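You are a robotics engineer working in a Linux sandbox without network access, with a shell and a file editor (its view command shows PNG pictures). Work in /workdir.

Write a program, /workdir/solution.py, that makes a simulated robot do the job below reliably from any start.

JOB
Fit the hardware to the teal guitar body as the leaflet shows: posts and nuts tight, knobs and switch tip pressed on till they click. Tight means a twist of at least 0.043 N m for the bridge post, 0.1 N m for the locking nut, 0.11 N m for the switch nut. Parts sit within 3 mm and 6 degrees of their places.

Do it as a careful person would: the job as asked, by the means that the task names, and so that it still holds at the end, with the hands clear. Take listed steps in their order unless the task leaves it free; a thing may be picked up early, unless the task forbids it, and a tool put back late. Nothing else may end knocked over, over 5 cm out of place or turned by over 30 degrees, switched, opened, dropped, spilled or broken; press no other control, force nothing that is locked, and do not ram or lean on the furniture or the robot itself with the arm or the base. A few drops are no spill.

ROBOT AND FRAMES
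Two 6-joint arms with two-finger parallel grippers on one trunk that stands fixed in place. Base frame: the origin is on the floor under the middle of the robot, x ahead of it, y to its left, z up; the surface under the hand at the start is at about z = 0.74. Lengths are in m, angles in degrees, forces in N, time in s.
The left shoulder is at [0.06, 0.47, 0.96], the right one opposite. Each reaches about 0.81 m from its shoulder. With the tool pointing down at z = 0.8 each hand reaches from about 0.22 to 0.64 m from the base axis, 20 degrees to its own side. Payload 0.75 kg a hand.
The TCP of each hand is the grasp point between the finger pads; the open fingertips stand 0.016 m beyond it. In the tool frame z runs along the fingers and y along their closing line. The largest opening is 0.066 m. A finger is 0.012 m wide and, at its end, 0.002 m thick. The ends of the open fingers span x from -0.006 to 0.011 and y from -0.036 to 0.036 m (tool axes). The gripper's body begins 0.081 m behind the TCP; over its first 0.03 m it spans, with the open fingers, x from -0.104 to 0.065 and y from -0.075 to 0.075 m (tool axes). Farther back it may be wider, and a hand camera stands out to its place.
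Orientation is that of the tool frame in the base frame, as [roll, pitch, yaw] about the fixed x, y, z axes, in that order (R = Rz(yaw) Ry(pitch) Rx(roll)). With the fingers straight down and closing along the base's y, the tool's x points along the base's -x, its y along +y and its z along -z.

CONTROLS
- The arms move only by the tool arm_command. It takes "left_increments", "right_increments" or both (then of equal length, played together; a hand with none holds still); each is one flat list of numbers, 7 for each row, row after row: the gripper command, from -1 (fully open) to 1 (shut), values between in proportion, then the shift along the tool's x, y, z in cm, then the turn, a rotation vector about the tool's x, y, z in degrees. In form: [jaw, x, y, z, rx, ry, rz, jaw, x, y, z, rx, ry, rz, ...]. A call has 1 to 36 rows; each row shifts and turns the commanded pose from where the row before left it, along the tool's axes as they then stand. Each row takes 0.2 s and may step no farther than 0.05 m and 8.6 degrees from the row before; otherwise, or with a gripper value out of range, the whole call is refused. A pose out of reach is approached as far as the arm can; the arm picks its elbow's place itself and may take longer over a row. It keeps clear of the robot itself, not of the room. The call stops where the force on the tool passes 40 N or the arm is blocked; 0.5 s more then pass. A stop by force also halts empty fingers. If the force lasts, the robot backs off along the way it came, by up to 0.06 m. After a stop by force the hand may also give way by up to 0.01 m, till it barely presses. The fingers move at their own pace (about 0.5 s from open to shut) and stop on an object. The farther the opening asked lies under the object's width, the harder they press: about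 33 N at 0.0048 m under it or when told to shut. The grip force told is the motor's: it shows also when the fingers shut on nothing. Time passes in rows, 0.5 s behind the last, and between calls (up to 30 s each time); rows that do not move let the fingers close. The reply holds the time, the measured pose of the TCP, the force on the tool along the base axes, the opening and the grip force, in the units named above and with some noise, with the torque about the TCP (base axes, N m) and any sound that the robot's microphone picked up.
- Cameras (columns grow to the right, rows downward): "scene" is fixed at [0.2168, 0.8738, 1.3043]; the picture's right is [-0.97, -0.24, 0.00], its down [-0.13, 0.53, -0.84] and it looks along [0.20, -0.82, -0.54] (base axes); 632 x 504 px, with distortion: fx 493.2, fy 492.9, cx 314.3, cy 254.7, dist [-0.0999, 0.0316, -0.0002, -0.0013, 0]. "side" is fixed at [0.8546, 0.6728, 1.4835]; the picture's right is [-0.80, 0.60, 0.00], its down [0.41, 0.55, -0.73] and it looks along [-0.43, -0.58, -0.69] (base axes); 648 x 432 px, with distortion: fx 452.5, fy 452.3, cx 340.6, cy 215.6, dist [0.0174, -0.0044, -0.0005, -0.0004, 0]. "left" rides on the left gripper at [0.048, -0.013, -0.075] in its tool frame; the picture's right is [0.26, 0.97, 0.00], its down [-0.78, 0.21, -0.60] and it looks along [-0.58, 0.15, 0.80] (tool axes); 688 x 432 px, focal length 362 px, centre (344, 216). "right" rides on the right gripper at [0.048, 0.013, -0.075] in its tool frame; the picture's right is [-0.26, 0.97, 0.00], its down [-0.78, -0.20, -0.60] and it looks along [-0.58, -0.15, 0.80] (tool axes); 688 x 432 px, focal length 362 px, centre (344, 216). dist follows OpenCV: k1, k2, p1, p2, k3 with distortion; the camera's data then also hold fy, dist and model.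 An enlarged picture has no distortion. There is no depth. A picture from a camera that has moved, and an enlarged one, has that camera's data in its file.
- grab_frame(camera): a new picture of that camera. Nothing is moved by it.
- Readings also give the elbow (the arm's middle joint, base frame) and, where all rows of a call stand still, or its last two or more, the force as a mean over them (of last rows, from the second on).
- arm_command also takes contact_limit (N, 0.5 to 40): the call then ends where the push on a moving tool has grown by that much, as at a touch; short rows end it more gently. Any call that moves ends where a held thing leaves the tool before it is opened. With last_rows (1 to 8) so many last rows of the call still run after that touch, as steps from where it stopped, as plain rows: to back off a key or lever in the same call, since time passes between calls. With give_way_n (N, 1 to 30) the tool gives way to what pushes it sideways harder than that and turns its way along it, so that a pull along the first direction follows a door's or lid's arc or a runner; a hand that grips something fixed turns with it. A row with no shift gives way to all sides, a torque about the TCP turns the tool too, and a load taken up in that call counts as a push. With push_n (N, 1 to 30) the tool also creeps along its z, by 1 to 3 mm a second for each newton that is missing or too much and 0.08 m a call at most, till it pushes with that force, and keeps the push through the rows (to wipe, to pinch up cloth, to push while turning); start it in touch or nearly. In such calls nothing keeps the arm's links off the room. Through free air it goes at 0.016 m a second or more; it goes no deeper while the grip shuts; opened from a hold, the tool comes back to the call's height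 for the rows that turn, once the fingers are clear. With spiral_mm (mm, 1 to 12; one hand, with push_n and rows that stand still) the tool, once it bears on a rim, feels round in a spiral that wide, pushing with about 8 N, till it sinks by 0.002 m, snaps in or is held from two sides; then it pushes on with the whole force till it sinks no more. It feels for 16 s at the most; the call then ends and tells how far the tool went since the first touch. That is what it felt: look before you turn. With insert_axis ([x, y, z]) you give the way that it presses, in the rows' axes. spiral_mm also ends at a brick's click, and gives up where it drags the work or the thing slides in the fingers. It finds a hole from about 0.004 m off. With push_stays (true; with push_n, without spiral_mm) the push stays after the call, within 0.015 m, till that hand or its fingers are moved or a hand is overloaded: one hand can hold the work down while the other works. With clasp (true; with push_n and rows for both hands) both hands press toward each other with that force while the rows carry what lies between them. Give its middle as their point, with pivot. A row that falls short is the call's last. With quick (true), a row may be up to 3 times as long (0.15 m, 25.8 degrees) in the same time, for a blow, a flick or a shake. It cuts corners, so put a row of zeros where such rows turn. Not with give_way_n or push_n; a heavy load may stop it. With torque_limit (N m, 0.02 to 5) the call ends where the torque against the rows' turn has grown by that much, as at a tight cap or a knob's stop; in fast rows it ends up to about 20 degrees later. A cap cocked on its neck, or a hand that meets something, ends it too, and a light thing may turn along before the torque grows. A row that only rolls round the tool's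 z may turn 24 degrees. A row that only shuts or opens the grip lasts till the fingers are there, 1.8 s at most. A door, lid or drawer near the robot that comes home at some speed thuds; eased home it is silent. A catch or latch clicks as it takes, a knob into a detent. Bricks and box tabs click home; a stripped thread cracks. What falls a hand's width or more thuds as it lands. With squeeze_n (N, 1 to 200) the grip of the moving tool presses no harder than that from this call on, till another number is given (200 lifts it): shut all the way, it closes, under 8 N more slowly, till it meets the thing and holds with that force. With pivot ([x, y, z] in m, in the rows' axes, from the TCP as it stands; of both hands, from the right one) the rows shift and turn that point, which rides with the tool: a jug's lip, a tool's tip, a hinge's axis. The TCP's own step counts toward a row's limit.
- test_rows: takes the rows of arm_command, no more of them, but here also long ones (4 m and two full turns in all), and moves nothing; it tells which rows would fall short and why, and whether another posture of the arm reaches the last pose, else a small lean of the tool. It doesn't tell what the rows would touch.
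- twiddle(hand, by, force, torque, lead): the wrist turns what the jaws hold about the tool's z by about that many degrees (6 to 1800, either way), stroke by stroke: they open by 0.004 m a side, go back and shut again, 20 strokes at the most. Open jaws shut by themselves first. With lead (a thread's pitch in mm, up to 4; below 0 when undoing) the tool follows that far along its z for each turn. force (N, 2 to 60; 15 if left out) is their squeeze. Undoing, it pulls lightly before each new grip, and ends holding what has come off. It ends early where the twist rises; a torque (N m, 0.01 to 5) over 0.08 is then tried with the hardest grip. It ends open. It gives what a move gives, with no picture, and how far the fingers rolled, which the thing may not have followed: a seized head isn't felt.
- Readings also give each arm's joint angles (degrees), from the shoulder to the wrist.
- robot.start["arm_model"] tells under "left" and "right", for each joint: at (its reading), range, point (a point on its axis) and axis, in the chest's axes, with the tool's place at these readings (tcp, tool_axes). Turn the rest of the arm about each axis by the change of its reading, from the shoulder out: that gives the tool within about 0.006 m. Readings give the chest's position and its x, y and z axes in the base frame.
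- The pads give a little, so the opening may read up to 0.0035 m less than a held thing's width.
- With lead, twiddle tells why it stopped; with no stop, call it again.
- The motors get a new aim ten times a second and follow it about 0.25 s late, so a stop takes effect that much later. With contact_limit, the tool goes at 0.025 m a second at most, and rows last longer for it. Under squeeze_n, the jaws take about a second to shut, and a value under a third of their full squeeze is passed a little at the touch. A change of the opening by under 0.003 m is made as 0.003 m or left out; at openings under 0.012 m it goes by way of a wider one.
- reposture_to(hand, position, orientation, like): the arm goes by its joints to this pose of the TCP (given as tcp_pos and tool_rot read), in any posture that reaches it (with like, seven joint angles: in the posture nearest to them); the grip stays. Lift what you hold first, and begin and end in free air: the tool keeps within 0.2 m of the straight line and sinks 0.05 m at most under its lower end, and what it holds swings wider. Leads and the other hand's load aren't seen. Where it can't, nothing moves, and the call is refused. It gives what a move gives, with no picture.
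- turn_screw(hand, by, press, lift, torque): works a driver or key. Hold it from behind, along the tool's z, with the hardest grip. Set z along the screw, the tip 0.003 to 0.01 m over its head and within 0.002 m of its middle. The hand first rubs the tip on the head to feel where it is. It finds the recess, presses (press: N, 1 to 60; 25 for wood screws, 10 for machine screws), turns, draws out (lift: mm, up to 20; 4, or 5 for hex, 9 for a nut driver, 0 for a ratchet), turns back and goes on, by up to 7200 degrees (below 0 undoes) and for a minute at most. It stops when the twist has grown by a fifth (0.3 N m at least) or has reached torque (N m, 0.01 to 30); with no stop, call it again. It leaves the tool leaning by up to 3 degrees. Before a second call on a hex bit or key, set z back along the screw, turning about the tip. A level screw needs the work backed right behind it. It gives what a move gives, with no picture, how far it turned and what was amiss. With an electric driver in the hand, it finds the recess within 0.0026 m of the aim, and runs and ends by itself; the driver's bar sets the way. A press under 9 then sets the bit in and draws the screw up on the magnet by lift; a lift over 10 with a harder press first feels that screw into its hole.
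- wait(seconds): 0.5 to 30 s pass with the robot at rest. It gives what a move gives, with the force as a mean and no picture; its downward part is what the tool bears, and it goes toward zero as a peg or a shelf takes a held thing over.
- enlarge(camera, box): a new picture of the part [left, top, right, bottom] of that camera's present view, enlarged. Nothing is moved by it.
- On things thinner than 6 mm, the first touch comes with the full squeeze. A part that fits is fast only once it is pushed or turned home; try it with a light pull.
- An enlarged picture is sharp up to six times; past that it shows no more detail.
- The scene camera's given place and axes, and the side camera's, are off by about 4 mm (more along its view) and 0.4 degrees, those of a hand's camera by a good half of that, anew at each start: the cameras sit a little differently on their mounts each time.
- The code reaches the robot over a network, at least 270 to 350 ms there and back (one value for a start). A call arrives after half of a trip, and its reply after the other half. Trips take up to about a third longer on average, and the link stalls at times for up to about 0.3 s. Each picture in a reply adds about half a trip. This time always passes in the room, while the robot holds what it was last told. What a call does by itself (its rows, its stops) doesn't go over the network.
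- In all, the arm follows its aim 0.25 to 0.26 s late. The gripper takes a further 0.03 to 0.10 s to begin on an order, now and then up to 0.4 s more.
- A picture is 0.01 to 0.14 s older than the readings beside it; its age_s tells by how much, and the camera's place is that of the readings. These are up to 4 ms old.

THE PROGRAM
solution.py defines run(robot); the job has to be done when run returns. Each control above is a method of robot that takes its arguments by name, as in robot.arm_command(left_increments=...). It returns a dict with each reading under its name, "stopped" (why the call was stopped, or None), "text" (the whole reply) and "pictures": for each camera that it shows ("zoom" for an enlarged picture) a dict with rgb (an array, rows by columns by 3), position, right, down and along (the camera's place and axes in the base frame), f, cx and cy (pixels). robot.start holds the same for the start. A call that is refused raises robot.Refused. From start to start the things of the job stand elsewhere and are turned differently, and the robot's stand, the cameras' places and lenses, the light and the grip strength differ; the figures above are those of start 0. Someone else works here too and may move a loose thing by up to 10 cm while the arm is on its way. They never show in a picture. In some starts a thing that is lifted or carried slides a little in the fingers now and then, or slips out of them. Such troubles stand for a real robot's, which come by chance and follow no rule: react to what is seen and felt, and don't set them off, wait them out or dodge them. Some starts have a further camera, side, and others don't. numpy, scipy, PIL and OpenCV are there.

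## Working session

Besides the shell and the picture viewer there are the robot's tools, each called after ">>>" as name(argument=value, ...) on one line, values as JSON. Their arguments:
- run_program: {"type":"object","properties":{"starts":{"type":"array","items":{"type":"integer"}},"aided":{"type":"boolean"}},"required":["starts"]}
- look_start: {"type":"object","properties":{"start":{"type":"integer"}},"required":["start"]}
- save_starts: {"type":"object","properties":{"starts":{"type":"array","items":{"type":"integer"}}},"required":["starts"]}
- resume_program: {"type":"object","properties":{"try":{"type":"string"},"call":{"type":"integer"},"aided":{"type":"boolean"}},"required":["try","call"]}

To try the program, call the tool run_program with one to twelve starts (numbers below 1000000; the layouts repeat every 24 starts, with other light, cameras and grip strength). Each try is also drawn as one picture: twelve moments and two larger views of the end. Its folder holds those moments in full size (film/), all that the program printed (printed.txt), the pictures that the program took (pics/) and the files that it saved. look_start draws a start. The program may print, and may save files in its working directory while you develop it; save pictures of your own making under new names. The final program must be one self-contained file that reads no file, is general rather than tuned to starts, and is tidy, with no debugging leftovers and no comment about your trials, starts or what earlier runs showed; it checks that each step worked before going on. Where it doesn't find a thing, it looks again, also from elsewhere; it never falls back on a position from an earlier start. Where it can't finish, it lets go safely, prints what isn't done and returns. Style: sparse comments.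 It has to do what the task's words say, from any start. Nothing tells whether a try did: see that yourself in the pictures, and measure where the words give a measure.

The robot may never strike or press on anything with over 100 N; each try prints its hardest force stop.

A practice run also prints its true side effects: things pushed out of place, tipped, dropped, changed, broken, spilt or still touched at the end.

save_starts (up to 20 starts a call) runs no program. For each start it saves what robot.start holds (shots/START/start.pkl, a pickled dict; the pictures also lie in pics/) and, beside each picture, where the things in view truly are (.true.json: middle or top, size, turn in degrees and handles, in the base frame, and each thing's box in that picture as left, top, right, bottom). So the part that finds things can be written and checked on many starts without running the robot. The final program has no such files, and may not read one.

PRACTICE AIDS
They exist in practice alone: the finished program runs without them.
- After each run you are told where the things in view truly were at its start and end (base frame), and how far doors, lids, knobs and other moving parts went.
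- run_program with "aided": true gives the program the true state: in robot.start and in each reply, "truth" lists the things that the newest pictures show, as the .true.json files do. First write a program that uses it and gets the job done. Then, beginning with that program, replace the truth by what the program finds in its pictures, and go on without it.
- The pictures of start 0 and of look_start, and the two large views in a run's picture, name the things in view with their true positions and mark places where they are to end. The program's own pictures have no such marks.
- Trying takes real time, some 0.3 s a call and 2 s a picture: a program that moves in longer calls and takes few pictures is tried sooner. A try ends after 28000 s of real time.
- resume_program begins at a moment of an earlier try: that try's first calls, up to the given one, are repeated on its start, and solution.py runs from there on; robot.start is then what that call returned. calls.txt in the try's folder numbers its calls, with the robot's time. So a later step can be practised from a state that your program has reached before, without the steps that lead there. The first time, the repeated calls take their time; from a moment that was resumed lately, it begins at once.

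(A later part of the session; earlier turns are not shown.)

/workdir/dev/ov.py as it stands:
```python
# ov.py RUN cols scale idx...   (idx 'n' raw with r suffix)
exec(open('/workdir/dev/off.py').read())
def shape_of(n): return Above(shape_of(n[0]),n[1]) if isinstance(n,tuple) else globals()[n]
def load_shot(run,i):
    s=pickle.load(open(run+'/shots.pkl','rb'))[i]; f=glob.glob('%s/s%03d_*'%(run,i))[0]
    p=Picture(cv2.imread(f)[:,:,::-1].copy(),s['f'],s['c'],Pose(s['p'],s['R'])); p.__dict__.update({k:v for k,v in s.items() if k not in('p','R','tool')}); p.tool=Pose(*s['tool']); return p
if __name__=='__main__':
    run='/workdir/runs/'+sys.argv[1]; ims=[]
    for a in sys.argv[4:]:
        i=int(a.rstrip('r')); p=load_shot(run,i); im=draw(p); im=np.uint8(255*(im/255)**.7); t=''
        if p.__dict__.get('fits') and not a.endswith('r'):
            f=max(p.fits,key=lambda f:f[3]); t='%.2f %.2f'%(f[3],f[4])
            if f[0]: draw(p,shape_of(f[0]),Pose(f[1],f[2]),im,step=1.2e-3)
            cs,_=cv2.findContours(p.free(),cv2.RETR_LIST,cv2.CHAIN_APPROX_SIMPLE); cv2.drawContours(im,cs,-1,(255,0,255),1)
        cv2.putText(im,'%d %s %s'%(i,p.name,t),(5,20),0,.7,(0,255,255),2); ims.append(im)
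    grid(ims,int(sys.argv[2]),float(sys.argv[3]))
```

```bash
cd /workdir; grep -v "nudge" runs/026_start7/out.txt | cut -c1-200 | head -190
```

```text
[4 8s] ===== WASHERS
[4 8s]   plan_take 0s (left, P[482.8 311.3 758. ] tilt 0.0 yaw -15.0, P[ 3.3  0.  16.5] tilt 180.0 yaw 180.0, 0.034) switch washer
[5 13s]     travel 5s  left q[20. 33. 93. -1. 53.  7.] open 48.1 sq 0
[6 13s]     spot 0s (P[482.8 311.4 758.2] tilt 0.0 yaw -15.0, 0.7405) s0 was P[482.8 311.3 758. ] tilt 0.0 yaw -15.0
[7 15s]     set_yaw 2s  miss [-1.14  0.12 -0.67] turn [0.02 0.42 0.11]
[9 18s]     home 3s  miss [ 0.26  0.14 -0.09]
[12 23s]     check_load 0s 0.7701 s1 grip [-1.01  0.21 -1.43] axis [ 0. -0. -1.] q[20. 33. 93. -0. 55.  7.] open 32.3 sq 10
[12 23s]   pick 15s  
[12 23s]   plan_place 0s Place(P[332.    0.  740.1] tilt 0.0 yaw 0.0) 
[13 31s]         travel 8s  left q[61. 50. 67.  0. 63. 78.] open 32.3 sq 10
[13 31s]       aim_by 8s [0. 0. 0.] s1
[14 31s]       check_load 0s 0.7386 s2 grip [-1.07  0.24 -1.28] axis [ 0.01 -0.   -1.  ] q[61. 50. 67.  0. 62. 78.] open 32.3 sq 10
[15 34s]       set_yaw 2s  miss [-0.99  0.33  0.5 ] turn [0.09 0.01 0.07]
[17 36s]       home 3s  miss [-0.29 -0.62  0.13]
[18 38s]       sink 1s  
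[18 38s]     put 15s [0. 0. 0.] 
[20 40s]     let_go 2s  
[22 42s]     spot 0s (P[332.1   0.4 739.8] tilt 0.0 yaw 15.0, 0.6736) s3 was P[332.    0.  740.1] tilt 0.0 yaw 15.0
[22 42s]   set_down 20s  
[22 42s]   plan_take 0s (right, P[332.1   0.4 739.8] tilt 0.0 yaw 15.0, P[ 3.9  0.  17.1] tilt 172.5 yaw 180.0, 0.034) switch washer
[23 51s]       travel 9s  left q[  5. -10.  95.  -0.  85.   0.] open 48.3 sq 0
[24 56s]     travel 13s  right q[63. 48. 69. -6. 56. 52.] open 48.1 sq 0
[25 56s]     spot 0s (P[332.1   0.2 739.5] tilt 0.0 yaw 15.0, 0.78) s4 was P[332.1   0.4 739.8] tilt 0.0 yaw 15.0
[26 58s]     set_yaw 2s  miss [ 0.71 -1.64 -0.52] turn [-0.09  0.02 -0.1 ]
[29 63s]     home 4s  miss [-0.15 -0.82 -0.55]
[30 64s]           bear 2.0 got [ 0.68  0.26 -0.71] z 739.8 turn [ 0.13 -0.05  0.  ] F [ 3.   6.6 -0.7] lead [-0.25 -1.93  0.14 -0.16 -0.09  0.42]
[33 68s]     check_load 0s 0.6406 s5 grip [ 3.9  -0.47 -0.39] axis [-0.1  0.  -1. ] q[62. 47. 70. -6. 56. 52.] open 31.7 sq 10
[33 68s]   pick 26s  
[33 68s]   plan_place 0s Place(P[ 560.6 -136.3  789.1] tilt 0.0 yaw -0.4) 
[34 74s]         travel 5s  right q[31. 59. 37.  1. 77.  4.] open 31.7 sq 10
[35 74s]       aim_by 5s [ 0.62 -0.14  0.  ] s6
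[36 74s]       check_load 0s 0.6373 s7 grip [ 4.22 -0.31 -0.64] axis [-0.13 -0.   -0.99] q[31. 59. 37.  1. 77.  4.] open 31.7 sq 10
[37 77s]       set_yaw 4s  miss [ 0.66 -0.06  1.01] turn [ 0.06 -0.32  0.12]
[40 81s]       home 4s  miss [0.13 1.11 1.93]
[47 91s]       home 10s  miss [ 0.21  0.37 -0.44]
[50 95s]       sink 4s  
[50 95s]       settle 0s -0.0001616 
[50 95s]     put 27s [ 0.62 -0.14  0.  ] 
[51 97s]     let_go 1s  
[53 99s]     spot 0s (P[ 560.6 -137.1  789.2] tilt 0.0 yaw 30.1, 0.6796) s8 was P[ 561.2 -136.4  789.1] tilt 0.0 yaw 30.0
[53 99s]   set_down 31s  
[53 99s] fit_part 92s  
[53 99s] ===== SWITCH_NUTS
[53 99s]   plan_take 0s (left, P[540.8 310.9 758. ] tilt 0.0 yaw -15.0, P[ 3.3  0.  18.6] tilt 180.0 yaw 180.0, 0.019) switch nut
[54 108s]       travel 9s  right q[  6. -10.  95.  -0.  85.   0.] open 47.9 sq 0
[55 111s]     travel 12s  left q[18. 42. 75. -0. 62.  5.] open 33.6 sq 0
[56 111s]     spot 0s (P[540.8 310.7 757.9] tilt 0.0 yaw -15.0, 0.7396) s9 was P[540.8 310.9 758. ] tilt 0.0 yaw -15.0
[57 114s]     set_yaw 2s  miss [0.35 0.35 0.61] turn [-0.01  0.19  0.28]
[59 117s]     home 3s  miss [ 0.46 -0.79  0.91]
[62 120s]     check_load 0s 0.7195 s10 grip [-0.54  0.25  0.35] axis [ 0.01  0.   -1.  ] q[18. 42. 75. -1. 63.  4.] open 17.2 sq 33
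[62 120s]   pick 21s  
[62 120s]   plan_place 0s Place(P[332.    0.  740.1] tilt 0.0 yaw 0.0) 
[63 130s]         travel 10s  left q[ 62.  51.  66.  -1.  63. -27.] open 17.2 sq 33
[63 130s]       aim_by 10s [0. 0. 0.] s10
[64 130s]       check_load 0s 0.6066 s11 grip [-0.62  0.25  0.46] axis [ 0.01  0.   -1.  ] q[ 62.  51.  67.  -1.  63. -27.] open 17.2 sq 33
[65 133s]       set_yaw 3s  miss [-0.2  -0.53  0.02] turn [-0.08  0.07  0.44]
[67 136s]       home 3s  miss [-0.4  -0.21  0.44]
[68 137s]       sink 1s  
[68 137s]     put 17s [0. 0. 0.] 
[69 139s]     let_go 2s  
[71 142s]     spot 0s (P[331.2   1.  739.8] tilt 0.0 yaw -90.1, 0.6329) s12 was P[332.    0.  740.1] tilt 0.0 yaw -90.0
[71 142s]   set_down 21s  
[71 142s]   plan_take 0s (right, P[331.2   1.  739.8] tilt 0.0 yaw 60.0, P[ 1.2  0.  18.9] tilt 172.5 yaw 180.0, 0.019) switch nut
[72 148s]       travel 6s  left q[  5. -10.  95.   0.  85.  -0.] open 33.4 sq 0
[73 153s]     travel 11s  right q[61. 46. 73.  1. 52.  2.] open 33.0 sq 0
[74 153s]     spot 0s (P[330.9   0.1 739.6] tilt 0.0 yaw 60.0, 0.7175) s13 was P[331.2   1.  739.8] tilt 0.0 yaw 60.0
[75 155s]     set_yaw 2s  miss [ 0.71 -0.92 -0.22] turn [ 0.11 -0.1  -0.04]
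[77 158s]     home 3s  miss [ 0.11 -0.17  0.08]
[80 162s]     check_load 0s 0.7185 s14 grip [ 0.07 -0.58  1.87] axis [-0.13  0.   -0.99] q[60. 45. 73.  1. 52.  2.] open 17.4 sq 32
[80 162s]   pick 20s  
[80 162s]   plan_place 0s Place(P[ 560.6 -136.3  790.9] tilt 0.0 yaw -0.4) 
[81 167s]         travel 5s  right q[ 32.  63.  27.   7.  83. -56.] open 17.4 sq 33
[82 167s]       aim_by 5s [2.06 0.94 0.  ] s15
[83 167s]       check_load 0s 0.7785 s16 grip [ 0.01 -0.44  1.97] axis [-0.13  0.   -0.99] q[ 32.  63.  28.   7.  83. -56.] open 17.4 sq 33
[84 170s]       set_yaw 3s  miss [-0.44 -0.32  1.12] turn [ 0.17  0.15 -0.14]
[86 173s]       home 3s  miss [ 0.66  0.5  -0.19]
[94 184s]       home 11s  miss [0.58 0.58 0.71]
[95 185s]       sink 1s  
[96 186s]           bear 2.0 got [-0.26 -0.21  0.11] z 796.7 turn [ 0.04 -0.22  0.19] F [-10.8  -6.7   6.2] lead [-0.32  0.25 -1.81  0.18  0.34 -0.09]
[97 188s]           bear 4.5 got [-0.08  0.01 -0.13] z 796.6 turn [0.24 0.05 0.11] F [-9.1 -5.3  6.2] lead [-0.22  0.28 -1.04 -0.15 -0.03  0.57]
[97 188s]       settle 3s 0.002453 
[101 196s]         shot sunk 18 part at [ 562.5  -135.65  796.56]
[101 196s]     put 34s [2.06 0.94 0.  ] 
[102 201s]           revolve 0..135 lag [ 0.14 -0.04 -1.02  0.17  0.17  0.4 ] tq 0.070 [-4.3 -5.5  4.7] open 17.2 sq 33 at [0.83 1.05 7.16]
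[103 202s]           bear -3.0 got [-0.07 -0.08  0.12] z 798.2 turn [-0.06 -0.01 -0.1 ] F [-3.7 -2.8  3.1] lead [ 0.12 -1.05 -1.38  0.16 -0.1   0.21]
[104 203s]     start_thread 7s 135 
[108 213s]         shot threaded 20 part at [ 563.35 -134.93  796.11]
[110 215s]     let_go 2s  
[111 217s]   set_down 56s  
[111 217s]     best_stroke 0s (right, P[ 0.2 -0.8 18.9] tilt 165.0 yaw -75.0, 135) 
[112 222s]     travel 5s  right q[ 29.  60.  35.  15.  79. -76.] open 33.2 sq 0
[118 231s]     home 9s  miss [0.37 1.34 2.78]
[120 236s]           revolve 8..100 lag [ 0.16 -0.52 -0.78 -0.05 -0.74  0.33] tq 0.030 [-8.  -7.5  3.8] open 17.2 sq 33 at [-2.28 -0.76  2.56]
[121 238s]           revolve 107..135 lag [ 0.13  0.   -1.99  0.03  0.29  0.06] tq 0.090 [-9.  -7.8  2.5] open 17.2 sq 33 at [-1.87 -0.21  2.34]
[124 246s]     home 1s  miss [-0.7  -0.1  -0.09]
[126 251s]           revolve 8..100 lag [ 0.09 -0.42 -1.   -0.06 -0.19  0.32] tq 0.110 [-7.  -5.6  2.5] open 17.2 sq 33 at [ 0.08 -0.24  4.34]
[127 253s]           revolve 107..135 lag [ 0.04 -0.54 -0.88  0.03 -0.27  0.28] tq 0.070 [-8.8 -7.4  2.3] open 17.2 sq 33 at [ 0.18 -0.84  4.12]
[132 264s]     home 4s  miss [-0.46  0.83  1.01]
[134 269s]           revolve 8..100 lag [ 0.06 -0.51 -1.17 -0.08  0.02  0.15] tq 0.040 [-2.  -2.3  1.2] open 17.6 sq 33 at [-2.02 -0.52  5.21]
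[135 271s]           revolve 107..135 lag [ 0.   -0.51 -1.27 -0.08 -0.02  0.28] tq 0.040 [-6.4 -4.5  1.2] open 17.4 sq 33 at [-1.99  0.22  4.94]
[139 281s]     home 3s  miss [-1.07 -0.5   0.11]
[141 286s]           revolve 8..100 lag [-0.03 -0.21 -1.51  0.04  0.16  0.02] tq 0.090 [-7.3 -6.4  2.4] open 17.6 sq 34 at [ 0.09 -0.3   4.58]
[142 288s]           revolve 107..135 lag [-0.03 -0.41 -1.21 -0.09 -0.18  0.07] tq 0.090 [-8.9 -7.5  2.8] open 17.6 sq 33 at [-0.09 -1.04  4.31]
[145 296s]     home 2s  miss [-0.04  1.15  0.29]
[147 301s]           revolve 8..100 lag [ 0.05 -0.52 -0.95 -0.14 -0.21  0.24] tq 0.080 [-6.3 -5.3  2. ] open 17.8 sq 33 at [-1.99 -0.52  4.43]
[148 303s]           revolve 107..135 lag [ 0.12 -0.38 -1.23 -0.48  0.05  0.58] tq 0.070 [-7.  -6.2  0. ] open 17.8 sq 33 at [-1.85  0.29  4.43]
[151 311s]     home 2s  miss [-0.05  0.12 -0.3 ]
[153 316s]           revolve 8..100 lag [ 0.07 -0.24 -1.37 -0.15 -0.1   0.31] tq 0.030 [-8.  -6.7  3.2] open 17.2 sq 33 at [-1.29 -0.5   4.62]
[154 318s]           revolve 107..135 lag [-0.   -0.16 -1.65 -0.07  0.1   0.11] tq 0.080 [-9.3 -7.8  2.4] open 17.2 sq 33 at [-1.13 -0.19  4.38]
[157 326s]     home 1s  miss [-0.14  0.13  0.01]
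[159 331s]           revolve 8..100 lag [ 0.05 -0.42 -1.07 -0.19 -0.14  0.48] tq 0.040 [-5.8 -4.7  2.5] open 17.2 sq 34 at [-0.76 -0.23  3.59]
[160 333s]           revolve 107..135 lag [ 0.01 -0.01 -1.97 -0.11  0.59  0.3 ] tq 0.100 [-5.8 -4.4  0.7] open 17.2 sq 33 at [-0.7  -0.57  3.51]
[164 342s]     home 3s  miss [0.53 0.88 2.  ]
[166 347s]           revolve 8..100 lag [ 0.07 -0.59 -0.66 -0.24 -0.8   0.33] tq 0.050 [-6.1 -3.6  2.7] open 17.6 sq 33 at [-1.55 -0.42  1.94]
[167 349s]           revolve 107..135 lag [ 0.05 -0.49 -1.01 -0.27 -0.42  0.35] tq 0.060 [-7.7 -7.1  2.5] open 17.6 sq 34 at [-1.47 -0.03  1.52]
[170 357s]     home 2s  miss [ 0.04  0.38 -0.47]
[172 362s]           revolve 8..100 lag [ 0.03 -0.21 -1.32 -0.02 -0.27  0.26] tq 0.080 [-10.2  -8.3   4.6] open 17.8 sq 33 at [-1.   -0.34  3.64]
[173 364s]           revolve 107..135 lag [ 0.07 -0.37 -1.03 -0.3  -0.55  0.2 ] tq 0.040 [-9.8 -8.5  2.6] open 17.8 sq 33 at [-0.9  -0.41  3.61]
[180 377s]     home 7s  miss [-0.62  0.89  0.72]
[182 382s]           revolve 8..100 lag [ 0.09 -0.33 -0.89 -0.28 -0.55  0.64] tq 0.030 [-6.7 -5.3  3.7] open 17.4 sq 33 at [-1.36 -0.36  1.31]
[183 384s]           revolve 107..122 lag [ 0.01 -0.24 -1.16 -0.01 -0.28  0.11] tq 0.080 [-9.6 -6.4  3.6] open 17.2 sq 34 at [-1.17 -0.17  1.25]
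[184 386s]           revolve 129..135 lag [ 0.03 -0.25 -1.18 -0.05 -0.21  0.16] tq 0.040 [-9.8 -7.4  3.3] open 17.2 sq 33 at [-0.96 -0.03  1.2 ]
[187 393s]     home 1s  miss [-1.67  1.23 -0.78]
[189 396s]           revolve 7..20 lag [-0.   -2.01 -0.58  0.04 -0.3   0.42] tq 0.120 [5.9 3.  0.1] open 17.2 sq 33 at [-1.04 -1.02  3.21]
[190 398s]           revolve 27..40 lag [ 0.05 -2.39  0.33 -0.04 -1.34  0.12] tq 0.070 [3.5 1.1 0.9] open 17.2 sq 33 at [-1.42 -0.97  3.25]
[191 400s]           revolve 47..60 lag [ 0.06 -2.22  0.02 -0.17 -1.07  0.5 ] tq 0.060 [2.6 1.5 2. ] open 17.2 sq 33 at [-1.55 -0.8   3.13]
[192 402s]           revolve 67..80 lag [ 0.02 -0.51 -0.71 -0.14 -0.76  0.26] tq 0.070 [-8.6 -5.4  2.5] open 17.2 sq 33 at [-1.88 -0.75  3.33]
[193 403s]           revolve 87..100 lag [-0.04 -0.51 -0.8  -0.09 -0.59  0.29] tq 0.060 [-8.5 -7.1  3.7] open 17.2 sq 33 at [-1.94 -0.28  3.01]
[194 405s]           revolve 107..120 lag [ 0.05 -0.66 -0.55 -0.38 -0.78  0.32] tq 0.070 [-10.6  -7.4   3.8] open 17.2 sq 33 at [-1.85 -0.15  2.85]
[195 407s]           revolve 128..135 lag [ 0.05 -0.84 -0.19 -0.41 -1.01  0.65] tq 0.060 [-9.8 -7.2  3.4] open 17.2 sq 33 at [-1.69  0.12  2.99]
[199 416s]     home 3s  miss [-0.86  0.17  1.39]
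[201 419s]           revolve 7..20 lag [ 0.02 -2.46  0.43  0.11 -0.9   0.01] tq 0.090 [5.3 2.9 0.3] open 17.6 sq 33 at [-1.24 -0.3   1.83]
[202 420s]           revolve 27..40 lag [ 0.07 -2.27  0.11 -0.   -0.73  0.37] tq 0.060 [5.7 2.  0.3] open 17.6 sq 33 at [-1.21 -0.29  1.65]
[203 422s]           revolve 47..60 lag [ 0.04 -2.15 -0.03  0.1  -0.71  0.34] tq 0.130 [3.7 1.3 1.1] open 17.4 sq 33 at [-1.2  -0.26  1.71]
[204 424s]           revolve 67..80 lag [ 0.05 -0.78 -0.66  0.02 -0.7   0.19] tq 0.020 [-6.1 -5.   2.5] open 17.4 sq 33 at [-1.22 -0.37  1.56]
[205 426s]           revolve 87..100 lag [ 0.03 -0.81 -0.65 -0.05 -0.76  0.26] tq 0.040 [-9.8 -7.2  2.6] open 17.4 sq 33 at [-1.15 -0.32  1.37]
[206 427s]           revolve 107..120 lag [ 0.13 -0.66 -0.98 -0.42 -0.45  0.82] tq 0.040 [-8.7 -6.4  1.5] open 17.4 sq 33 at [-1.12 -0.4   1.31]
[207 429s]           revolve 128..135 lag [ 0.05 -0.91 -0.51 -0.21 -0.88  0.28] tq 0.080 [-9.6 -8.   1.6] open 17.4 sq 33 at [-0.89 -0.5   1.39]
[211 438s]     home 3s  miss [-0.41  0.69  1.03]
[213 441s]           revolve 7..20 lag [ 0.04 -2.62  0.94  0.07 -1.52  0.51] tq 0.110 [4.1 2.5 1.2] open 17.8 sq 34 at [-1.16 -0.5   1.24]
[214 443s]           revolve 27..40 lag [ 0.09 -2.06 -0.12 -0.09 -0.61  0.49] tq 0.020 [1.9 1.1 2.6] open 17.8 sq 33 at [-1.23 -0.63  1.26]
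[215 445s]           revolve 47..60 lag [ 0.15 -2.15  0.19 -0.26 -1.04  0.75] tq 0.080 [2.5 0.8 1.2] open 17.8 sq 33 at [-1.2  -0.52  1.45]
[216 447s]           revolve 67..80 lag [ 0.11 -0.81 -0.7  -0.17 -0.43  0.49] tq 0.050 [-2.8 -2.6  3.7] open 17.6 sq 33 at [-1.23 -0.45  1.31]
[217 448s]           revolve 87..100 lag [ 0.2  -0.69 -0.9  -0.56 -0.28  0.95] tq 0.070 [-6.4 -4.7 -0.6] open 17.6 sq 32 at [-1.22 -0.4   1.41]
[218 450s]           revolve 107..120 lag [ 0.07 -0.75 -0.83 -0.27 -0.42  0.37] tq 0.040 [-3.9 -2.1  0.2] open 17.6 sq 33 at [-1.27 -0.09  1.34]
[219 452s]           revolve 128..135 lag [ 0.12 -0.45 -1.42 -0.46  0.07  0.5 ] tq 0.090 [-8.7 -6.6  0.1] open 17.6 sq 33 at [-1.25 -0.03  1.34]
[223 461s]     home 3s  miss [-0.62 -0.35  0.06]
[225 464s]           revolve 7..20 lag [ 0.1  -2.4   0.42  0.01 -1.02  0.36] tq 0.070 [5.  2.6 0.2] open 17.8 sq 33 at [-1.09  0.04  2.16]
[226 466s]           revolve 27..40 lag [ 0.09 -2.24  0.18  0.12 -0.89 -0.  ] tq 0.080 [4.8 2.8 0.4] open 17.8 sq 33 at [-1.12 -0.08  2.05]
[227 468s]           revolve 47..60 lag [ 0.17 -2.16  0.06 -0.14 -0.88  0.4 ] tq 0.080 [4.1 0.8 0.8] open 17.8 sq 33 at [-1.08 -0.15  2.03]
[228 469s]           revolve 67..80 lag [ 0.24 -1.25 -0.51 -0.44 -0.44  0.57] tq 0.050 [-4.2 -2.8 -0.4] open 17.8 sq 34 at [-1.1  -0.24  1.91]
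[229 471s]           revolve 87..100 lag [ 0.17 -0.92 -1.17 -0.26  0.06  0.19] tq 0.070 [-5.  -4.8 -2.8] open 17.8 sq 33 at [-1.46 -0.5   1.99]
[230 473s]           revolve 107..120 lag [ 0.19 -0.91 -1.19 -0.38 -0.05  0.27] tq 0.070 [-4.7 -4.1 -1.2] open 17.8 sq 33 at [-1.42 -0.71  1.9 ]
[231 474s]           revolve 128..135 lag [ 0.17 -1.28 -0.46 -0.47 -0.67  0.25] tq 0.020 [-3.2 -2.8  1. ] open 17.8 sq 33 at [-1.11 -0.44  1.89]
[235 484s]     home 3s  miss [-0.13  1.13 -0.39]
[237 487s]           revolve 7..20 lag [ 0.02 -2.44  0.34  0.12 -0.82  0.11] tq 0.090 [6.9 3.  0. ] open 17.2 sq 33 at [-1.12 -1.47  2.3 ]
[238 488s]           revolve 27..40 lag [ 0.11 -2.16 -0.21 -0.22 -0.4   0.36] tq 0.050 [ 4.1  1.1 -0.6] open 17.2 sq 33 at [-1.81 -1.45  2.1 ]
[239 490s]           revolve 47..60 lag [ 0.12 -2.29  0.12 -0.23 -0.78  0.54] tq 0.070 [ 6.2  4.3 -2.4] open 17.2 sq 33 at [-2.05 -1.19  2.03]
[240 492s]           revolve 67..80 lag [ 0.09 -1.08 -1.08 -0.15  0.23  0.5 ] tq 0.040 [-2.6 -3.2 -3.6] open 17.2 sq 33 at [-2.45 -1.    2.39]
[241 494s]           revolve 87..100 lag [ 0.1  -0.87 -1.51 -0.27  0.45  0.48] tq 0.050 [-5.  -4.  -3.4] open 17.2 sq 33 at [-3.16 -0.74  2.3 ]
[242 495s]           revolve 107..120 lag [ 0.07 -1.19 -0.84 -0.32 -0.35  0.43] tq 0.060 [-5.8 -5.8 -3.8] open 17.2 sq 33 at [-3.12 -0.35  2.29]
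[243 497s]           revolve 128..135 lag [ 0.15 -0.92 -1.39 -0.54  0.14  0.96] tq 0.170 [-7.4 -5.5 -2.6] open 17.2 sq 33 at [-2.84 -0.03  2.3 ]
[247 506s]     home 3s  miss [0.05 0.55 1.03]
[249 510s]           revolve 7..20 lag [ 0.04 -2.25  0.1   0.15 -0.21  0.57] tq 0.210 [9.  5.  0.1] open 17.8 sq 33 at [-1.12 -0.17  1.52]
[250 511s]           revolve 27..40 lag [ 0.04 -2.25  0.12  0.08 -0.09  0.3 ] tq 0.140 [7.5 3.4 0. ] open 17.2 sq 33 at [-0.9   0.58  1.46]
[251 513s]           revolve 47..60 lag [ 0.2  -2.48  0.65 -0.22 -0.76  1.01] tq 0.240 [6.6 2.4 0.4] open 17.2 sq 33 at [-0.61  0.26  1.35]
[254 517s]     spot 0s (P[ 561.6 -136.   791. ] tilt 0.0 yaw 0.0, 0.6021) s21 was P[ 562.7 -135.3  790.9] tilt 0.0 yaw 0.0
[254 517s]   screw 300s  
[254 517s] fit_part 418s  
[254 517s] ===== TIPS
[254 517s]   plan_take 0s (left, P[453.5 453.2 754.9] tilt 86.8 yaw -32.5, P[-8.7  0.  19.9] tilt 135.0 yaw 180.0, 0.0094) switch tip
[255 524s]       travel 7s  right q[  5. -11.  95.  -0.  85.   1.] open 33.4 sq 0
[256 527s]     travel 10s  left q[ 10.  52.  68. -15.  99. -17.] open 23.3 sq 0
[257 527s]     spot 0s (P[453.7 454.6 754.9] tilt 86.8 yaw -32.0, 0.8579) s22 was P[453.5 453.2 754.9] tilt 86.8 yaw -32.5
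[258 529s]     set_yaw 2s  miss [-2.73  1.19  0.67] turn [0.16 0.4  0.08]
[262 536s]     home 6s  miss [ 0.59 -0.24 -0.32]
[265 539s]     check_load 0s 0.655 s23 grip [3.5  0.14 3.02] axis [-0.72  0.   -0.69] q[ 10.  51.  70. -14.  97. -17.] open 8.2 sq 33
[265 539s]   pick 22s  
[265 539s]   plan_place 0s Place(P[328.    0.  740.1] tilt 0.0 yaw 0.0) 
[266 548s]         travel 9s  left q[ 71.  39. 104. -91.  29. 124.] open 8.2 sq 33
[266 548s]       aim_by 9s [0. 0. 0.] s23
[267 548s]       check_load 0s 0.7753 s24 grip [3.45 0.1  3.14] axis [-0.71  0.   -0.7 ] q[ 71.  39. 104. -91.  29. 124.] open 8.2 sq 33
[268 550s]       set_yaw 2s  miss [ 1.94  1.64 -0.07] turn [ 0.05 -0.1   0.26]
[270 553s]       home 3s  miss [-0.03 -0.47  1.21]
[271 554s]       sink 1s  
[271 554s]     put 16s [0. 0. 0.] 
[272 556s]     let_go 1s  
[274 559s]     spot 0s (P[326.6   0.6 739.9] tilt 0.0 yaw -30.0, 0.7676) s25 was P[328.    0.  740.1] tilt 0.0 yaw -30.0
[274 559s]   set_down 20s  
[274 559s]   plan_take 0s (right, P[326.6   0.6 739.9] tilt 0.0 yaw 60.0, P[-0.2  0.  20.1] tilt 165.0 yaw 180.0, 0.0094) switch tip
```

```bash
cd /workdir && grep -v "nudge\|travel" runs/026_start7/out.txt | cut -c1-200 | tail -32; echo ------16; grep -v "nudge\|travel\|set_yaw" runs/026_start16/out.txt | cut -c1-200 | sed -n '22,125p'
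```

```text
[290 591s]       check_load 0s 0.5625 s29 grip [-1.16 -0.12  1.2 ] axis [-0.23 -0.   -0.97] q[34. 48. 57. -1. 58.  6.] open 8.2 sq 33
[291 594s]       set_yaw 3s  miss [-0.86 -0.02  0.22] turn [ 0.12 -0.24  0.34]
[298 604s]       home 10s  miss [-0.62  0.43 -0.45]
[300 607s]       sink 3s  
[301 608s]           bear 2.0 got [-0.09 -0.08 -0.28] z 810.9 turn [-0.19 -0.01  0.3 ] F [5.2 3.6 2. ] lead [ 0.01 -2.03  0.3  -0.02 -0.8   0.51]
[302 609s]           bear 4.5 got [ 0.03 -0.06 -0.15] z 810.7 turn [ 0.1  -0.06 -0.24] F [3.3 2.5 6.1] lead [-0.4  -1.24  0.19  0.15 -0.41  0.02]
[302 609s]       settle 3s 0.004323 
[306 619s]         shot sunk 31 part at [ 562.03 -134.9   810.73]
[309 625s]       stir 6s False 
[311 628s]       lift_off 3s  
[313 629s]       aim_by 2s [1.36 0.26 0.  ] s32
[314 629s]       check_load 0s 0.6298 s33 grip [-0.98 -0.14  0.83] axis [-0.25  0.   -0.97] q[34. 49. 56. -0. 60.  6.] open 8.2 sq 33
[315 632s]       set_yaw 3s  miss [ 0.63 -1.97  0.09] turn [-0.03  0.03 -0.3 ]
[321 640s]       home 8s  miss [ 0.36 -0.39  0.46]
[322 641s]       sink 1s  
[323 643s]           bear 2.0 got [-0.49 -0.62 -1.46] z 809.1 turn [-0.03  0.14 -0.17] F [-5.8 -3.8  3.3] lead [-0.42 -0.19 -0.95  0.12 -0.02  0.19]
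[324 644s]           bear 2.0 got [0.11 0.02 0.4 ] z 809.5 turn [ 0.01  0.06 -0.21] F [4.5 4.5 0.7] lead [-0.41 -1.99  0.2   0.13 -0.46 -0.55]
[325 645s]           bear 4.5 got [ 0.09  0.38 -1.21] z 808.3 turn [ 0.05  0.02 -0.2 ] F [ 0.8 -0.2  6. ] lead [-0.44  0.05  0.32  0.15 -0.15 -0.57]
[326 647s]           bear 2.0 got [ 0.11 -0.03 -0.22] z 808.1 turn [-0.04  0.1  -0.2 ] F [ 0.1 -1.7  5.5] lead [-0.44 -0.27  0.28  0.17 -0.5  -0.55]
[327 648s]           bear 4.5 got [ 0.07 -0.02 -0.28] z 807.8 turn [-0.04  0.1  -0.2 ] F [-1.   0.2  8.3] lead [-0.45  0.08  0.46  0.18 -0.44 -0.55]
[327 648s]       settle 7s 0.001438 
[331 658s]         shot sunk 35 part at [ 561.98 -135.48  807.84]
[331 658s]     put 72s [1.36 0.26 0.  ] 
[332 659s]           bear 6.0 got [ 0.12 -0.05 -0.47] z 806.2 turn [-0.19 -0.06  0.04] F [-4.9 -2.9 10.3] lead [-0.47  0.32  0.48  0.3  -0.28 -0.42]
[333 660s]    >> arm_command heard: snap
[333 660s]           bear 8.5 got [-0.27 -0.08 -3.17] z 803.0 turn [-0.06  0.13 -0.05] F [ 0.2  0.7 10.3] lead [-0.45  0.47  0.54  0.14  0.02 -0.39]
[334 662s]     press 4s True 
[338 672s]         shot pressed 37 part at [ 560.63 -136.38  801.58]
[340 675s]     let_go 3s  
[342 678s]     spot 0s (P[ 561.1 -136.2  802. ] tilt 0.0 yaw 30.0, 0.5992) s38 was P[ 562.  -136.   802.1] tilt 0.0 yaw 30.0
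[342 678s]   set_down 92s  
[342 678s] fit_part 161s  
------16
[40 73s]   plan_place 0s Place(P[ 563.4 -134.8  788.8] tilt 0.0 yaw -0.5) 
[42 84s]       aim_by 10s [ 0.29 -0.39  0.  ] s6
[43 84s]       check_load 0s 0.7629 s7 grip [-2.57 -0.37 -0.49] axis [-0.14  0.   -0.99] q[37. 60. 34. -5. 76.  8.] open 31.8 sq 12
[47 91s]       home 4s  miss [1.02 0.97 3.04]
[53 99s]       home 8s  miss [-0.02 -0.61  2.11]
[55 101s]       sink 2s  
[55 101s]       settle 0s 2.168e-05 
[55 101s]     put 28s [ 0.29 -0.39  0.  ] 
[56 103s]     let_go 1s  
[58 105s]     spot 0s (P[ 564.4 -134.6  789.6] tilt 0.0 yaw 30.0, 0.688) s8 was P[ 563.7 -135.2  788.8] tilt 0.0 yaw 30.0
[58 105s]   set_down 32s  
[58 105s] fit_part 98s  
[58 105s] ===== SWITCH_NUTS
[58 105s]   plan_take 0s (left, P[543.8 312.2 757.5] tilt 0.0 yaw -15.0, P[ 3.3  0.  18.6] tilt 180.0 yaw 180.0, 0.019) switch nut
[61 117s]     spot 0s (P[543.8 312.3 757.3] tilt 0.0 yaw -15.0, 0.771) s9 was P[543.8 312.2 757.5] tilt 0.0 yaw -15.0
[64 122s]     home 3s  miss [ 0.93 -1.35  1.3 ]
[67 126s]     check_load 0s 0.7126 s10 grip [-1.37  0.43  0.32] axis [-0.  0. -1.] q[17. 41. 76.  2. 63.  3.] open 17.4 sq 24
[67 126s]   pick 21s  
[67 126s]   plan_place 0s Place(P[332.    0.  739.8] tilt 0.0 yaw 0.0) 
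[68 136s]       aim_by 10s [0. 0. 0.] s10
[69 136s]       check_load 0s 0.6707 s11 grip [-1.35  0.43  0.32] axis [-0.  0. -1.] q[60. 50. 66.  2. 63.  1.] open 17.4 sq 24
[77 147s]       home 9s  miss [ 0.48 -1.04  0.73]
[78 148s]       sink 1s  
[78 148s]     put 22s [0. 0. 0.] 
[79 150s]     let_go 2s  
[81 153s]     spot 0s (P[331.7   0.7 739.6] tilt 0.0 yaw -60.0, 0.7057) s12 was P[332.    0.  739.8] tilt 0.0 yaw -60.0
[81 153s]   set_down 27s  
[81 153s]   plan_take 0s (right, P[331.7   0.7 739.6] tilt 0.0 yaw 60.0, P[ 1.2  0.  18.9] tilt 172.5 yaw 180.0, 0.019) switch nut
[84 164s]     spot 0s (P[331.6   0.8 739.6] tilt 0.0 yaw 60.0, 0.7329) s13 was P[331.7   0.7 739.6] tilt 0.0 yaw 60.0
[88 171s]     home 4s  miss [ 0.36  0.37 -0.35]
[91 174s]     check_load 0s 0.704 s14 grip [-0.33 -0.5   2.41] axis [-0.15  0.   -0.99] q[62. 45. 74. -5. 51.  3.] open 17.8 sq 24
[91 174s]   pick 21s  
[91 174s]   plan_place 0s Place(P[ 563.4 -134.8  790.6] tilt 0.0 yaw -0.5) 
[93 179s]       aim_by 5s [0.32 0.58 0.  ] s15
[94 179s]       check_load 0s 0.7949 s16 grip [-0.45 -0.43  2.64] axis [-0.15  0.   -0.99] q[ 34.  62.  29.   3.  82. -57.] open 17.8 sq 24
[96 183s]       home 1s  miss [-0.47  0.95  1.21]
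[103 192s]       home 10s  miss [-0.13  0.44 -0.08]
[104 193s]       sink 1s  
[105 195s]           bear 2.0 got [ 0.03 -0.   -0.21] z 797.3 turn [-0.07  0.17 -0.04] F [-13.3  -9.2   6.6] lead [-0.23 -0.12 -1.03  0.14 -0.63 -0.39]
[106 196s]           bear 4.5 got [-0.11 -0.04  0.12] z 797.4 turn [-0.13  0.31  0.01] F [-0.6  1.5  4.7] lead [-0.22 -1.34  0.1   0.07 -1.05 -0.39]
[106 196s]       settle 2s 0.003604 
[110 204s]         shot sunk 18 part at [ 565.02 -134.04  797.42]
[112 207s]       lift_off 4s  
[114 209s]       aim_by 2s [0.71 1.05 0.  ] s19
[115 209s]       check_load 0s 0.7996 s20 grip [-0.55 -0.57  2.7 ] axis [-0.14  0.01 -0.99] q[ 34.  63.  28.   3.  83. -56.] open 17.4 sq 24
[118 214s]       home 3s  miss [1.29 0.52 1.19]
[123 221s]       home 7s  miss [-0.51 -0.1  -0.2 ]
[126 225s]       sink 4s  
[127 227s]           bear 2.0 got [-0.42 -0.01 -0.11] z 797.2 turn [0.04 0.06 0.45] F [-8.8 -6.   5.5] lead [-0.29 -0.04 -0.8   0.11 -0.18 -0.12]
[128 228s]           bear 4.5 got [-0.02  0.05  0.05] z 797.2 turn [ 0.13 -0.33  0.36] F [7.  5.2 4.9] lead [ 0.18 -0.84 -0.77 -0.14  0.51  0.46]
[128 228s]       settle 2s 0.003413 
[132 236s]         shot sunk 22 part at [ 564.41 -133.87  797.23]
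[134 239s]       lift_off 4s  
[136 241s]       aim_by 2s [0.68 1.05 0.  ] s23
[137 241s]       check_load 0s 0.7988 s24 grip [-0.58 -0.48  2.61] axis [-0.14  0.   -0.99] q[ 34.  64.  27.   3.  84. -56.] open 17.4 sq 24
[140 246s]       home 3s  miss [1.18 0.58 1.52]
[144 252s]       home 6s  miss [-0.53 -0.11 -0.21]
[145 253s]       sink 1s  
[146 255s]           bear 2.0 got [-0.15 -0.03 -0.07] z 797.2 turn [-0.09 -0.06  0.09] F [-9.2 -4.4  5.4] lead [-0.24 -0.08 -0.83 -0.05 -0.02 -0.36]
[147 256s]           bear 4.5 got [ 0.06  0.08 -0.1 ] z 797.1 turn [ 0.2  -0.09 -0.02] F [-0.3 -0.2  9.5] lead [-0.16  0.48 -0.24 -0.04  0.31 -0.28]
[147 256s]       settle 2s 0.003298 
[151 264s]         shot sunk 26 part at [ 564.29 -134.03  797.12]
[153 267s]       lift_off 4s  
[155 269s]       aim_by 2s [-1.98 -0.4   0.  ] s27
[156 269s]       check_load 0s 0.8068 s28 grip [-0.51 -0.57  2.38] axis [-0.15  0.01 -0.99] q[ 34.  63.  29.   2.  82. -56.] open 17.4 sq 24
[158 273s]       home 1s  miss [0.89 0.29 0.12]
[166 284s]       home 11s  miss [0.07 0.75 0.03]
[167 285s]       sink 1s  
[168 286s]           bear 2.0 got [-0.36 -0.24 -0.28] z 797.0 turn [ 0.24  0.13 -0.07] F [-8.3 -5.1  4.6] lead [-0.13  0.14 -1.5  -0.15  0.26 -0.14]
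[169 287s]           bear 4.5 got [ 0.05  0.08 -0.02] z 797.0 turn [ 0.06  0.02 -0.06] F [-7.5 -5.3  9.1] lead [ 0.27  0.29 -0.86 -0.24  0.04  0.31]
[169 287s]       settle 2s 0.003171 
[173 295s]         shot sunk 30 part at [ 560.23 -136.55  796.99]
[175 299s]       lift_off 4s  
[175 299s]     put TROUBLE the switch nut does not go onto its place
[175 299s]   set_down TROUBLE the switch nut does not go onto its place
[177 302s]   recover 4s  
[177 302s]   plan_place 0s Place(P[ 563.4 -134.8  790.6] tilt 0.0 yaw -0.5) 
[179 304s]       aim_by 2s [0. 0. 0.] s31
[180 304s]       check_load 0s 0.8187 s32 grip [-0.84 -0.57  2.11] axis [-0.15  0.01 -0.99] q[ 34.  62.  30.   3.  82. -56.] open 17.4 sq 24
[183 310s]       home 3s  miss [ 0.57  0.18 -0.4 ]
[186 315s]       home 5s  miss [-0.28  0.03 -0.31]
[187 316s]       sink 1s  
[188 317s]           bear 2.0 got [-0.03  0.13 -0.17] z 796.4 turn [ 0.15 -0.17 -0.15] F [-7.7 -4.5  5. ] lead [-0.25  0.31 -1.47  0.07  0.48 -0.32]
[189 318s]           bear 4.5 got [ 0.59  0.3  -0.3 ] z 796.1 turn [ 0.12 -0.14 -0.06] F [-6.6 -4.8  7.3] lead [-0.24  0.29 -0.57 -0.23  0.1  -0.26]
[189 318s]       settle 2s 0.002327 
[193 326s]         shot sunk 34 part at [ 564.2  -134.33  796.15]
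[193 326s]     put 24s [0. 0. 0.] 
[194 331s]           revolve 0..135 lag [ 0.49 -0.03 -0.61  0.03 -0.59  0.68] tq 0.090 [-8.3 -7.3  7.5] open 17.4 sq 24 at [-0.73 -3.38  6.51]
[195 332s]           bear -3.0 got [0.67 2.19 8.32] z 805.4 turn [ 0.62 -0.44 -0.3 ] F [-2.8 -2.4 -1.4] lead [ 0.2  -1.79 -1.15 -0.25 -0.07  0.03]
[196 333s]     start_thread 7s  
[200 342s]         shot threaded 36 part at [ 563.43 -136.78  803.09]
[202 346s]     lift_off 3s  
[202 346s]   set_down TROUBLE the switch nut did not catch
[204 349s]   recover 4s  
[204 349s]   plan_place 0s Place(P[ 563.4 -134.8  790.6] tilt 0.0 yaw -0.5) 
[206 356s]       aim_by 7s [0. 0. 0.] s37
[207 356s]       check_load 0s 0.7086 s38 grip [-1.27 -0.49  1.06] axis [-0.14 -0.01 -0.99] q[ 34.  63.  29.   3.  82. -57.] open 17.4 sq 25
[210 361s]       home 3s  miss [ 0.44 -0.24 -0.42]
[213 366s]       home 4s  miss [0.22 0.29 0.26]
[214 367s]       sink 1s  
[215 368s]           bear 2.0 got [-1.84 -0.73 -6.09] z 791.0 turn [-0.09  0.43 -0.26] F [-7.1 -5.2  0.4] lead [-0.21 -0.23 -1.8   0.05  0.65 -0.47]
[215 368s]       settle 1s -0.002868 
[219 376s]         shot sunk 40 part at [ 562.83 -135.37  790.95]
[219 376s]     put 27s [0. 0. 0.] 
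```

```bash
cd /workdir && python dev/ov.py 026_start16 4 0.55 8 15 17r 18r 19 27 29r 30r 31 33r 34r 35r 36r 37 39r 40r
```

```text
(no output)
```

View /workdir/pics/t.png

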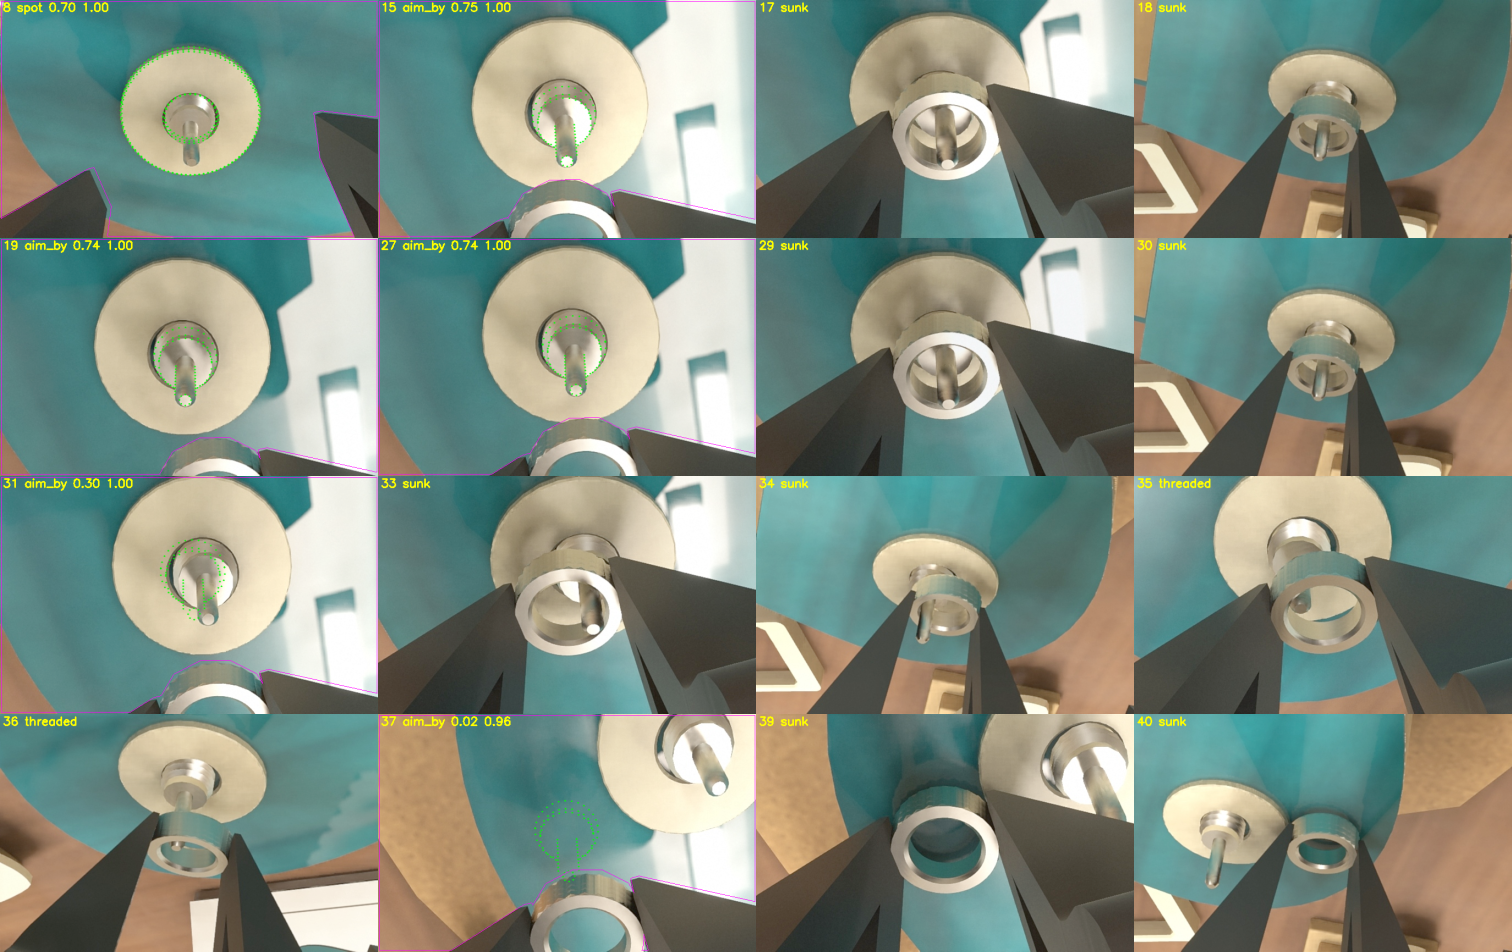

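```bash
cd /workdir && sed -n '/^\[147 /,/^\[156 /p;/^\[168 /,/^\[180 /p;/^\[193 /,/^\[208 /p' runs/026_start16/out.txt | cut -c1-200; sed -n '148,156p;194,208p' runs/026_start16/calls.txt | cut -c1-260; ls runs/026_start16 | head -30; cat dev/devrun.py
```

```text
[147 256s]           bear 4.5 got [ 0.06  0.08 -0.1 ] z 797.1 turn [ 0.2  -0.09 -0.02] F [-0.3 -0.2  9.5] lead [-0.16  0.48 -0.24 -0.04  0.31 -0.28]
[147 256s]       settle 2s 0.003298 
[151 264s]         shot sunk 26 part at [ 564.29 -134.03  797.12]
[153 267s]       lift_off 4s  
[154 269s]         travel 2s  right q[ 34.  63.  28.   2.  83. -56.] open 17.4 sq 24
[155 269s]       aim_by 2s [-1.98 -0.4   0.  ] s27
[156 269s]       check_load 0s 0.8068 s28 grip [-0.51 -0.57  2.38] axis [-0.15  0.01 -0.99] q[ 34.  63.  29.   2.  82. -56.] open 17.4 sq 24
[168 286s]           bear 2.0 got [-0.36 -0.24 -0.28] z 797.0 turn [ 0.24  0.13 -0.07] F [-8.3 -5.1  4.6] lead [-0.13  0.14 -1.5  -0.15  0.26 -0.14]
[169 287s]           bear 4.5 got [ 0.05  0.08 -0.02] z 797.0 turn [ 0.06  0.02 -0.06] F [-7.5 -5.3  9.1] lead [ 0.27  0.29 -0.86 -0.24  0.04  0.31]
[169 287s]       settle 2s 0.003171 
[173 295s]         shot sunk 30 part at [ 560.23 -136.55  796.99]
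[175 299s]       lift_off 4s  
[175 299s]     put TROUBLE the switch nut does not go onto its place
[175 299s]   set_down TROUBLE the switch nut does not go onto its place
[177 302s]   recover 4s  
[177 302s]   plan_place 0s Place(P[ 563.4 -134.8  790.6] tilt 0.0 yaw -0.5) 
[178 304s]         travel 2s  right q[ 34.  63.  29.   3.  82. -56.] open 17.4 sq 24
[179 304s]       aim_by 2s [0. 0. 0.] s31
[180 304s]       check_load 0s 0.8187 s32 grip [-0.84 -0.57  2.11] axis [-0.15  0.01 -0.99] q[ 34.  62.  30.   3.  82. -56.] open 17.4 sq 24
[193 326s]         shot sunk 34 part at [ 564.2  -134.33  796.15]
[193 326s]     put 24s [0. 0. 0.] 
[194 331s]           revolve 0..135 lag [ 0.49 -0.03 -0.61  0.03 -0.59  0.68] tq 0.090 [-8.3 -7.3  7.5] open 17.4 sq 24 at [-0.73 -3.38  6.51]
[195 332s]           bear -3.0 got [0.67 2.19 8.32] z 805.4 turn [ 0.62 -0.44 -0.3 ] F [-2.8 -2.4 -1.4] lead [ 0.2  -1.79 -1.15 -0.25 -0.07  0.03]
[196 333s]     start_thread 7s  
[200 342s]         shot threaded 36 part at [ 563.43 -136.78  803.09]
[202 346s]     lift_off 3s  
[202 346s]   set_down TROUBLE the switch nut did not catch
[204 349s]   recover 4s  
[204 349s]   plan_place 0s Place(P[ 563.4 -134.8  790.6] tilt 0.0 yaw -0.5) 
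[205 356s]         travel 7s  right q[ 34.  64.  28.   3.  83. -57.] open 17.4 sq 25
[206 356s]       aim_by 7s [0. 0. 0.] s37
[207 356s]       check_load 0s 0.7086 s38 grip [-1.27 -0.49  1.06] axis [-0.14 -0.01 -0.99] q[ 34.  63.  29.   3.  82. -57.] open 17.4 sq 25
[208 359s]       set_yaw 3s  miss [-0.04  1.62  1.72] turn [0.16 0.23 0.08]
148 256.1 s enlarge
149 259.8 s arm_command
150 260.1 s enlarge
151 263.5 s arm_command
152 264.5 s arm_command
153 267.1 s arm_command
154 268.6 s arm_command
155 269.0 s enlarge
156 269.6 s enlarge
194 331.0 s arm_command
195 332.2 s arm_command
196 333.3 s arm_command
197 333.6 s enlarge
198 337.9 s arm_command
199 338.2 s enlarge
200 342.2 s arm_command
201 343.2 s arm_command
202 345.5 s arm_command
203 346.5 s reposture_to
204 349.1 s arm_command
205 356.1 s arm_command
206 356.5 s enlarge
207 357.1 s enlarge
208 358.7 s arm_command
calls.txt
film
film.png
log.pkl
out.txt
pics
printed.txt
s000_spot.jpg
s001_check_load.jpg
s002_check_load.jpg
s003_spot.jpg
s004_spot.jpg
s005_check_load.jpg
s006_aim_by.jpg
s007_check_load.jpg
s008_spot.jpg
s009_spot.jpg
s010_check_load.jpg
s011_check_load.jpg
s012_spot.jpg
s013_spot.jpg
s014_check_load.jpg
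s015_aim_by.jpg
s016_check_load.jpg
s017_sunk.jpg
s018_sunk.jpg
s019_aim_by.jpg
s020_check_load.jpg
s021_sunk.jpg
s022_sunk.jpg

# ---- dev harness
import pickle, time, traceback
np.set_printoptions(precision=2, suppress=True, linewidth=200)
CAL = {18: ([0.23,0.35,-0.19,0.05,0.00,-2.76,1.92,-0.90,0.45,-0.06,-0.17,0.08],[0.26,0.06,0.08,-1.54,0.74,0.15,5.41,1.06,-2.84,0.08,0.02,0.01])}
OUT = open('out.txt', 'w')
SHOTS, LOG = [], []
NOW = [0., 0]
def say(*a):
    print('[%d %.0fs]' % (NOW[1], NOW[0]), *a, file=OUT, flush=True)
def setcal(b, n):
    for arm, c in zip(b.arms, CAL[n]):
        arm.offset = rad(c[:6]); arm.mount = np.r_[np.array(c[6:9]) / 1000, rad(c[9:])]
def keep(name, pic, **kw):
    cv2.imwrite('s%03d_%s.jpg' % (len(SHOTS), name), pic.rgb[:, :, ::-1], [cv2.IMWRITE_JPEG_QUALITY, 97])
    SHOTS.append(dict(name=name, p=pic.pose.p, R=pic.pose.R, f=pic.f, c=pic.c, q=pic.q, side=pic.arm.side, opening=pic.opening, tool=(pic.tool.p, pic.tool.R), call=NOW[1], fingers=pic.fingers, **kw))
    return pic
_call = Bot.call
def call(self, name, **kw):
    aims = [a.aim.copy() for a in self.arms]
    r = _call(self, name, **kw)
    NOW[1] += 1
    NOW[0] = r.get('clock', NOW[0])
    LOG.append(dict(name=name, kw=kw, r={k: v for k, v in r.items() if k not in ('pictures',)}, aims=aims, qs=[a.q.copy() for a in self.arms], n=NOW[1]))
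    extra = [l for l in r.get('text', '').split('\n') if l and not l.startswith(('clock', 'left_', 'right_', 'chest', 'truth')) and 'joints allow' not in l]
    if extra and name not in ('enlarge', 'grab_frame'): say('   >>', name, ' | '.join(extra)[:400])
    return r
Bot.call = call
def dump():
    pickle.dump(LOG, open('log.pkl', 'wb')); pickle.dump(SHOTS, open('shots.pkl', 'wb'))
def run(robot):
    try:
        main(robot)
    except Exception:
        say(traceback.format_exc())
    finally:
        dump()
```

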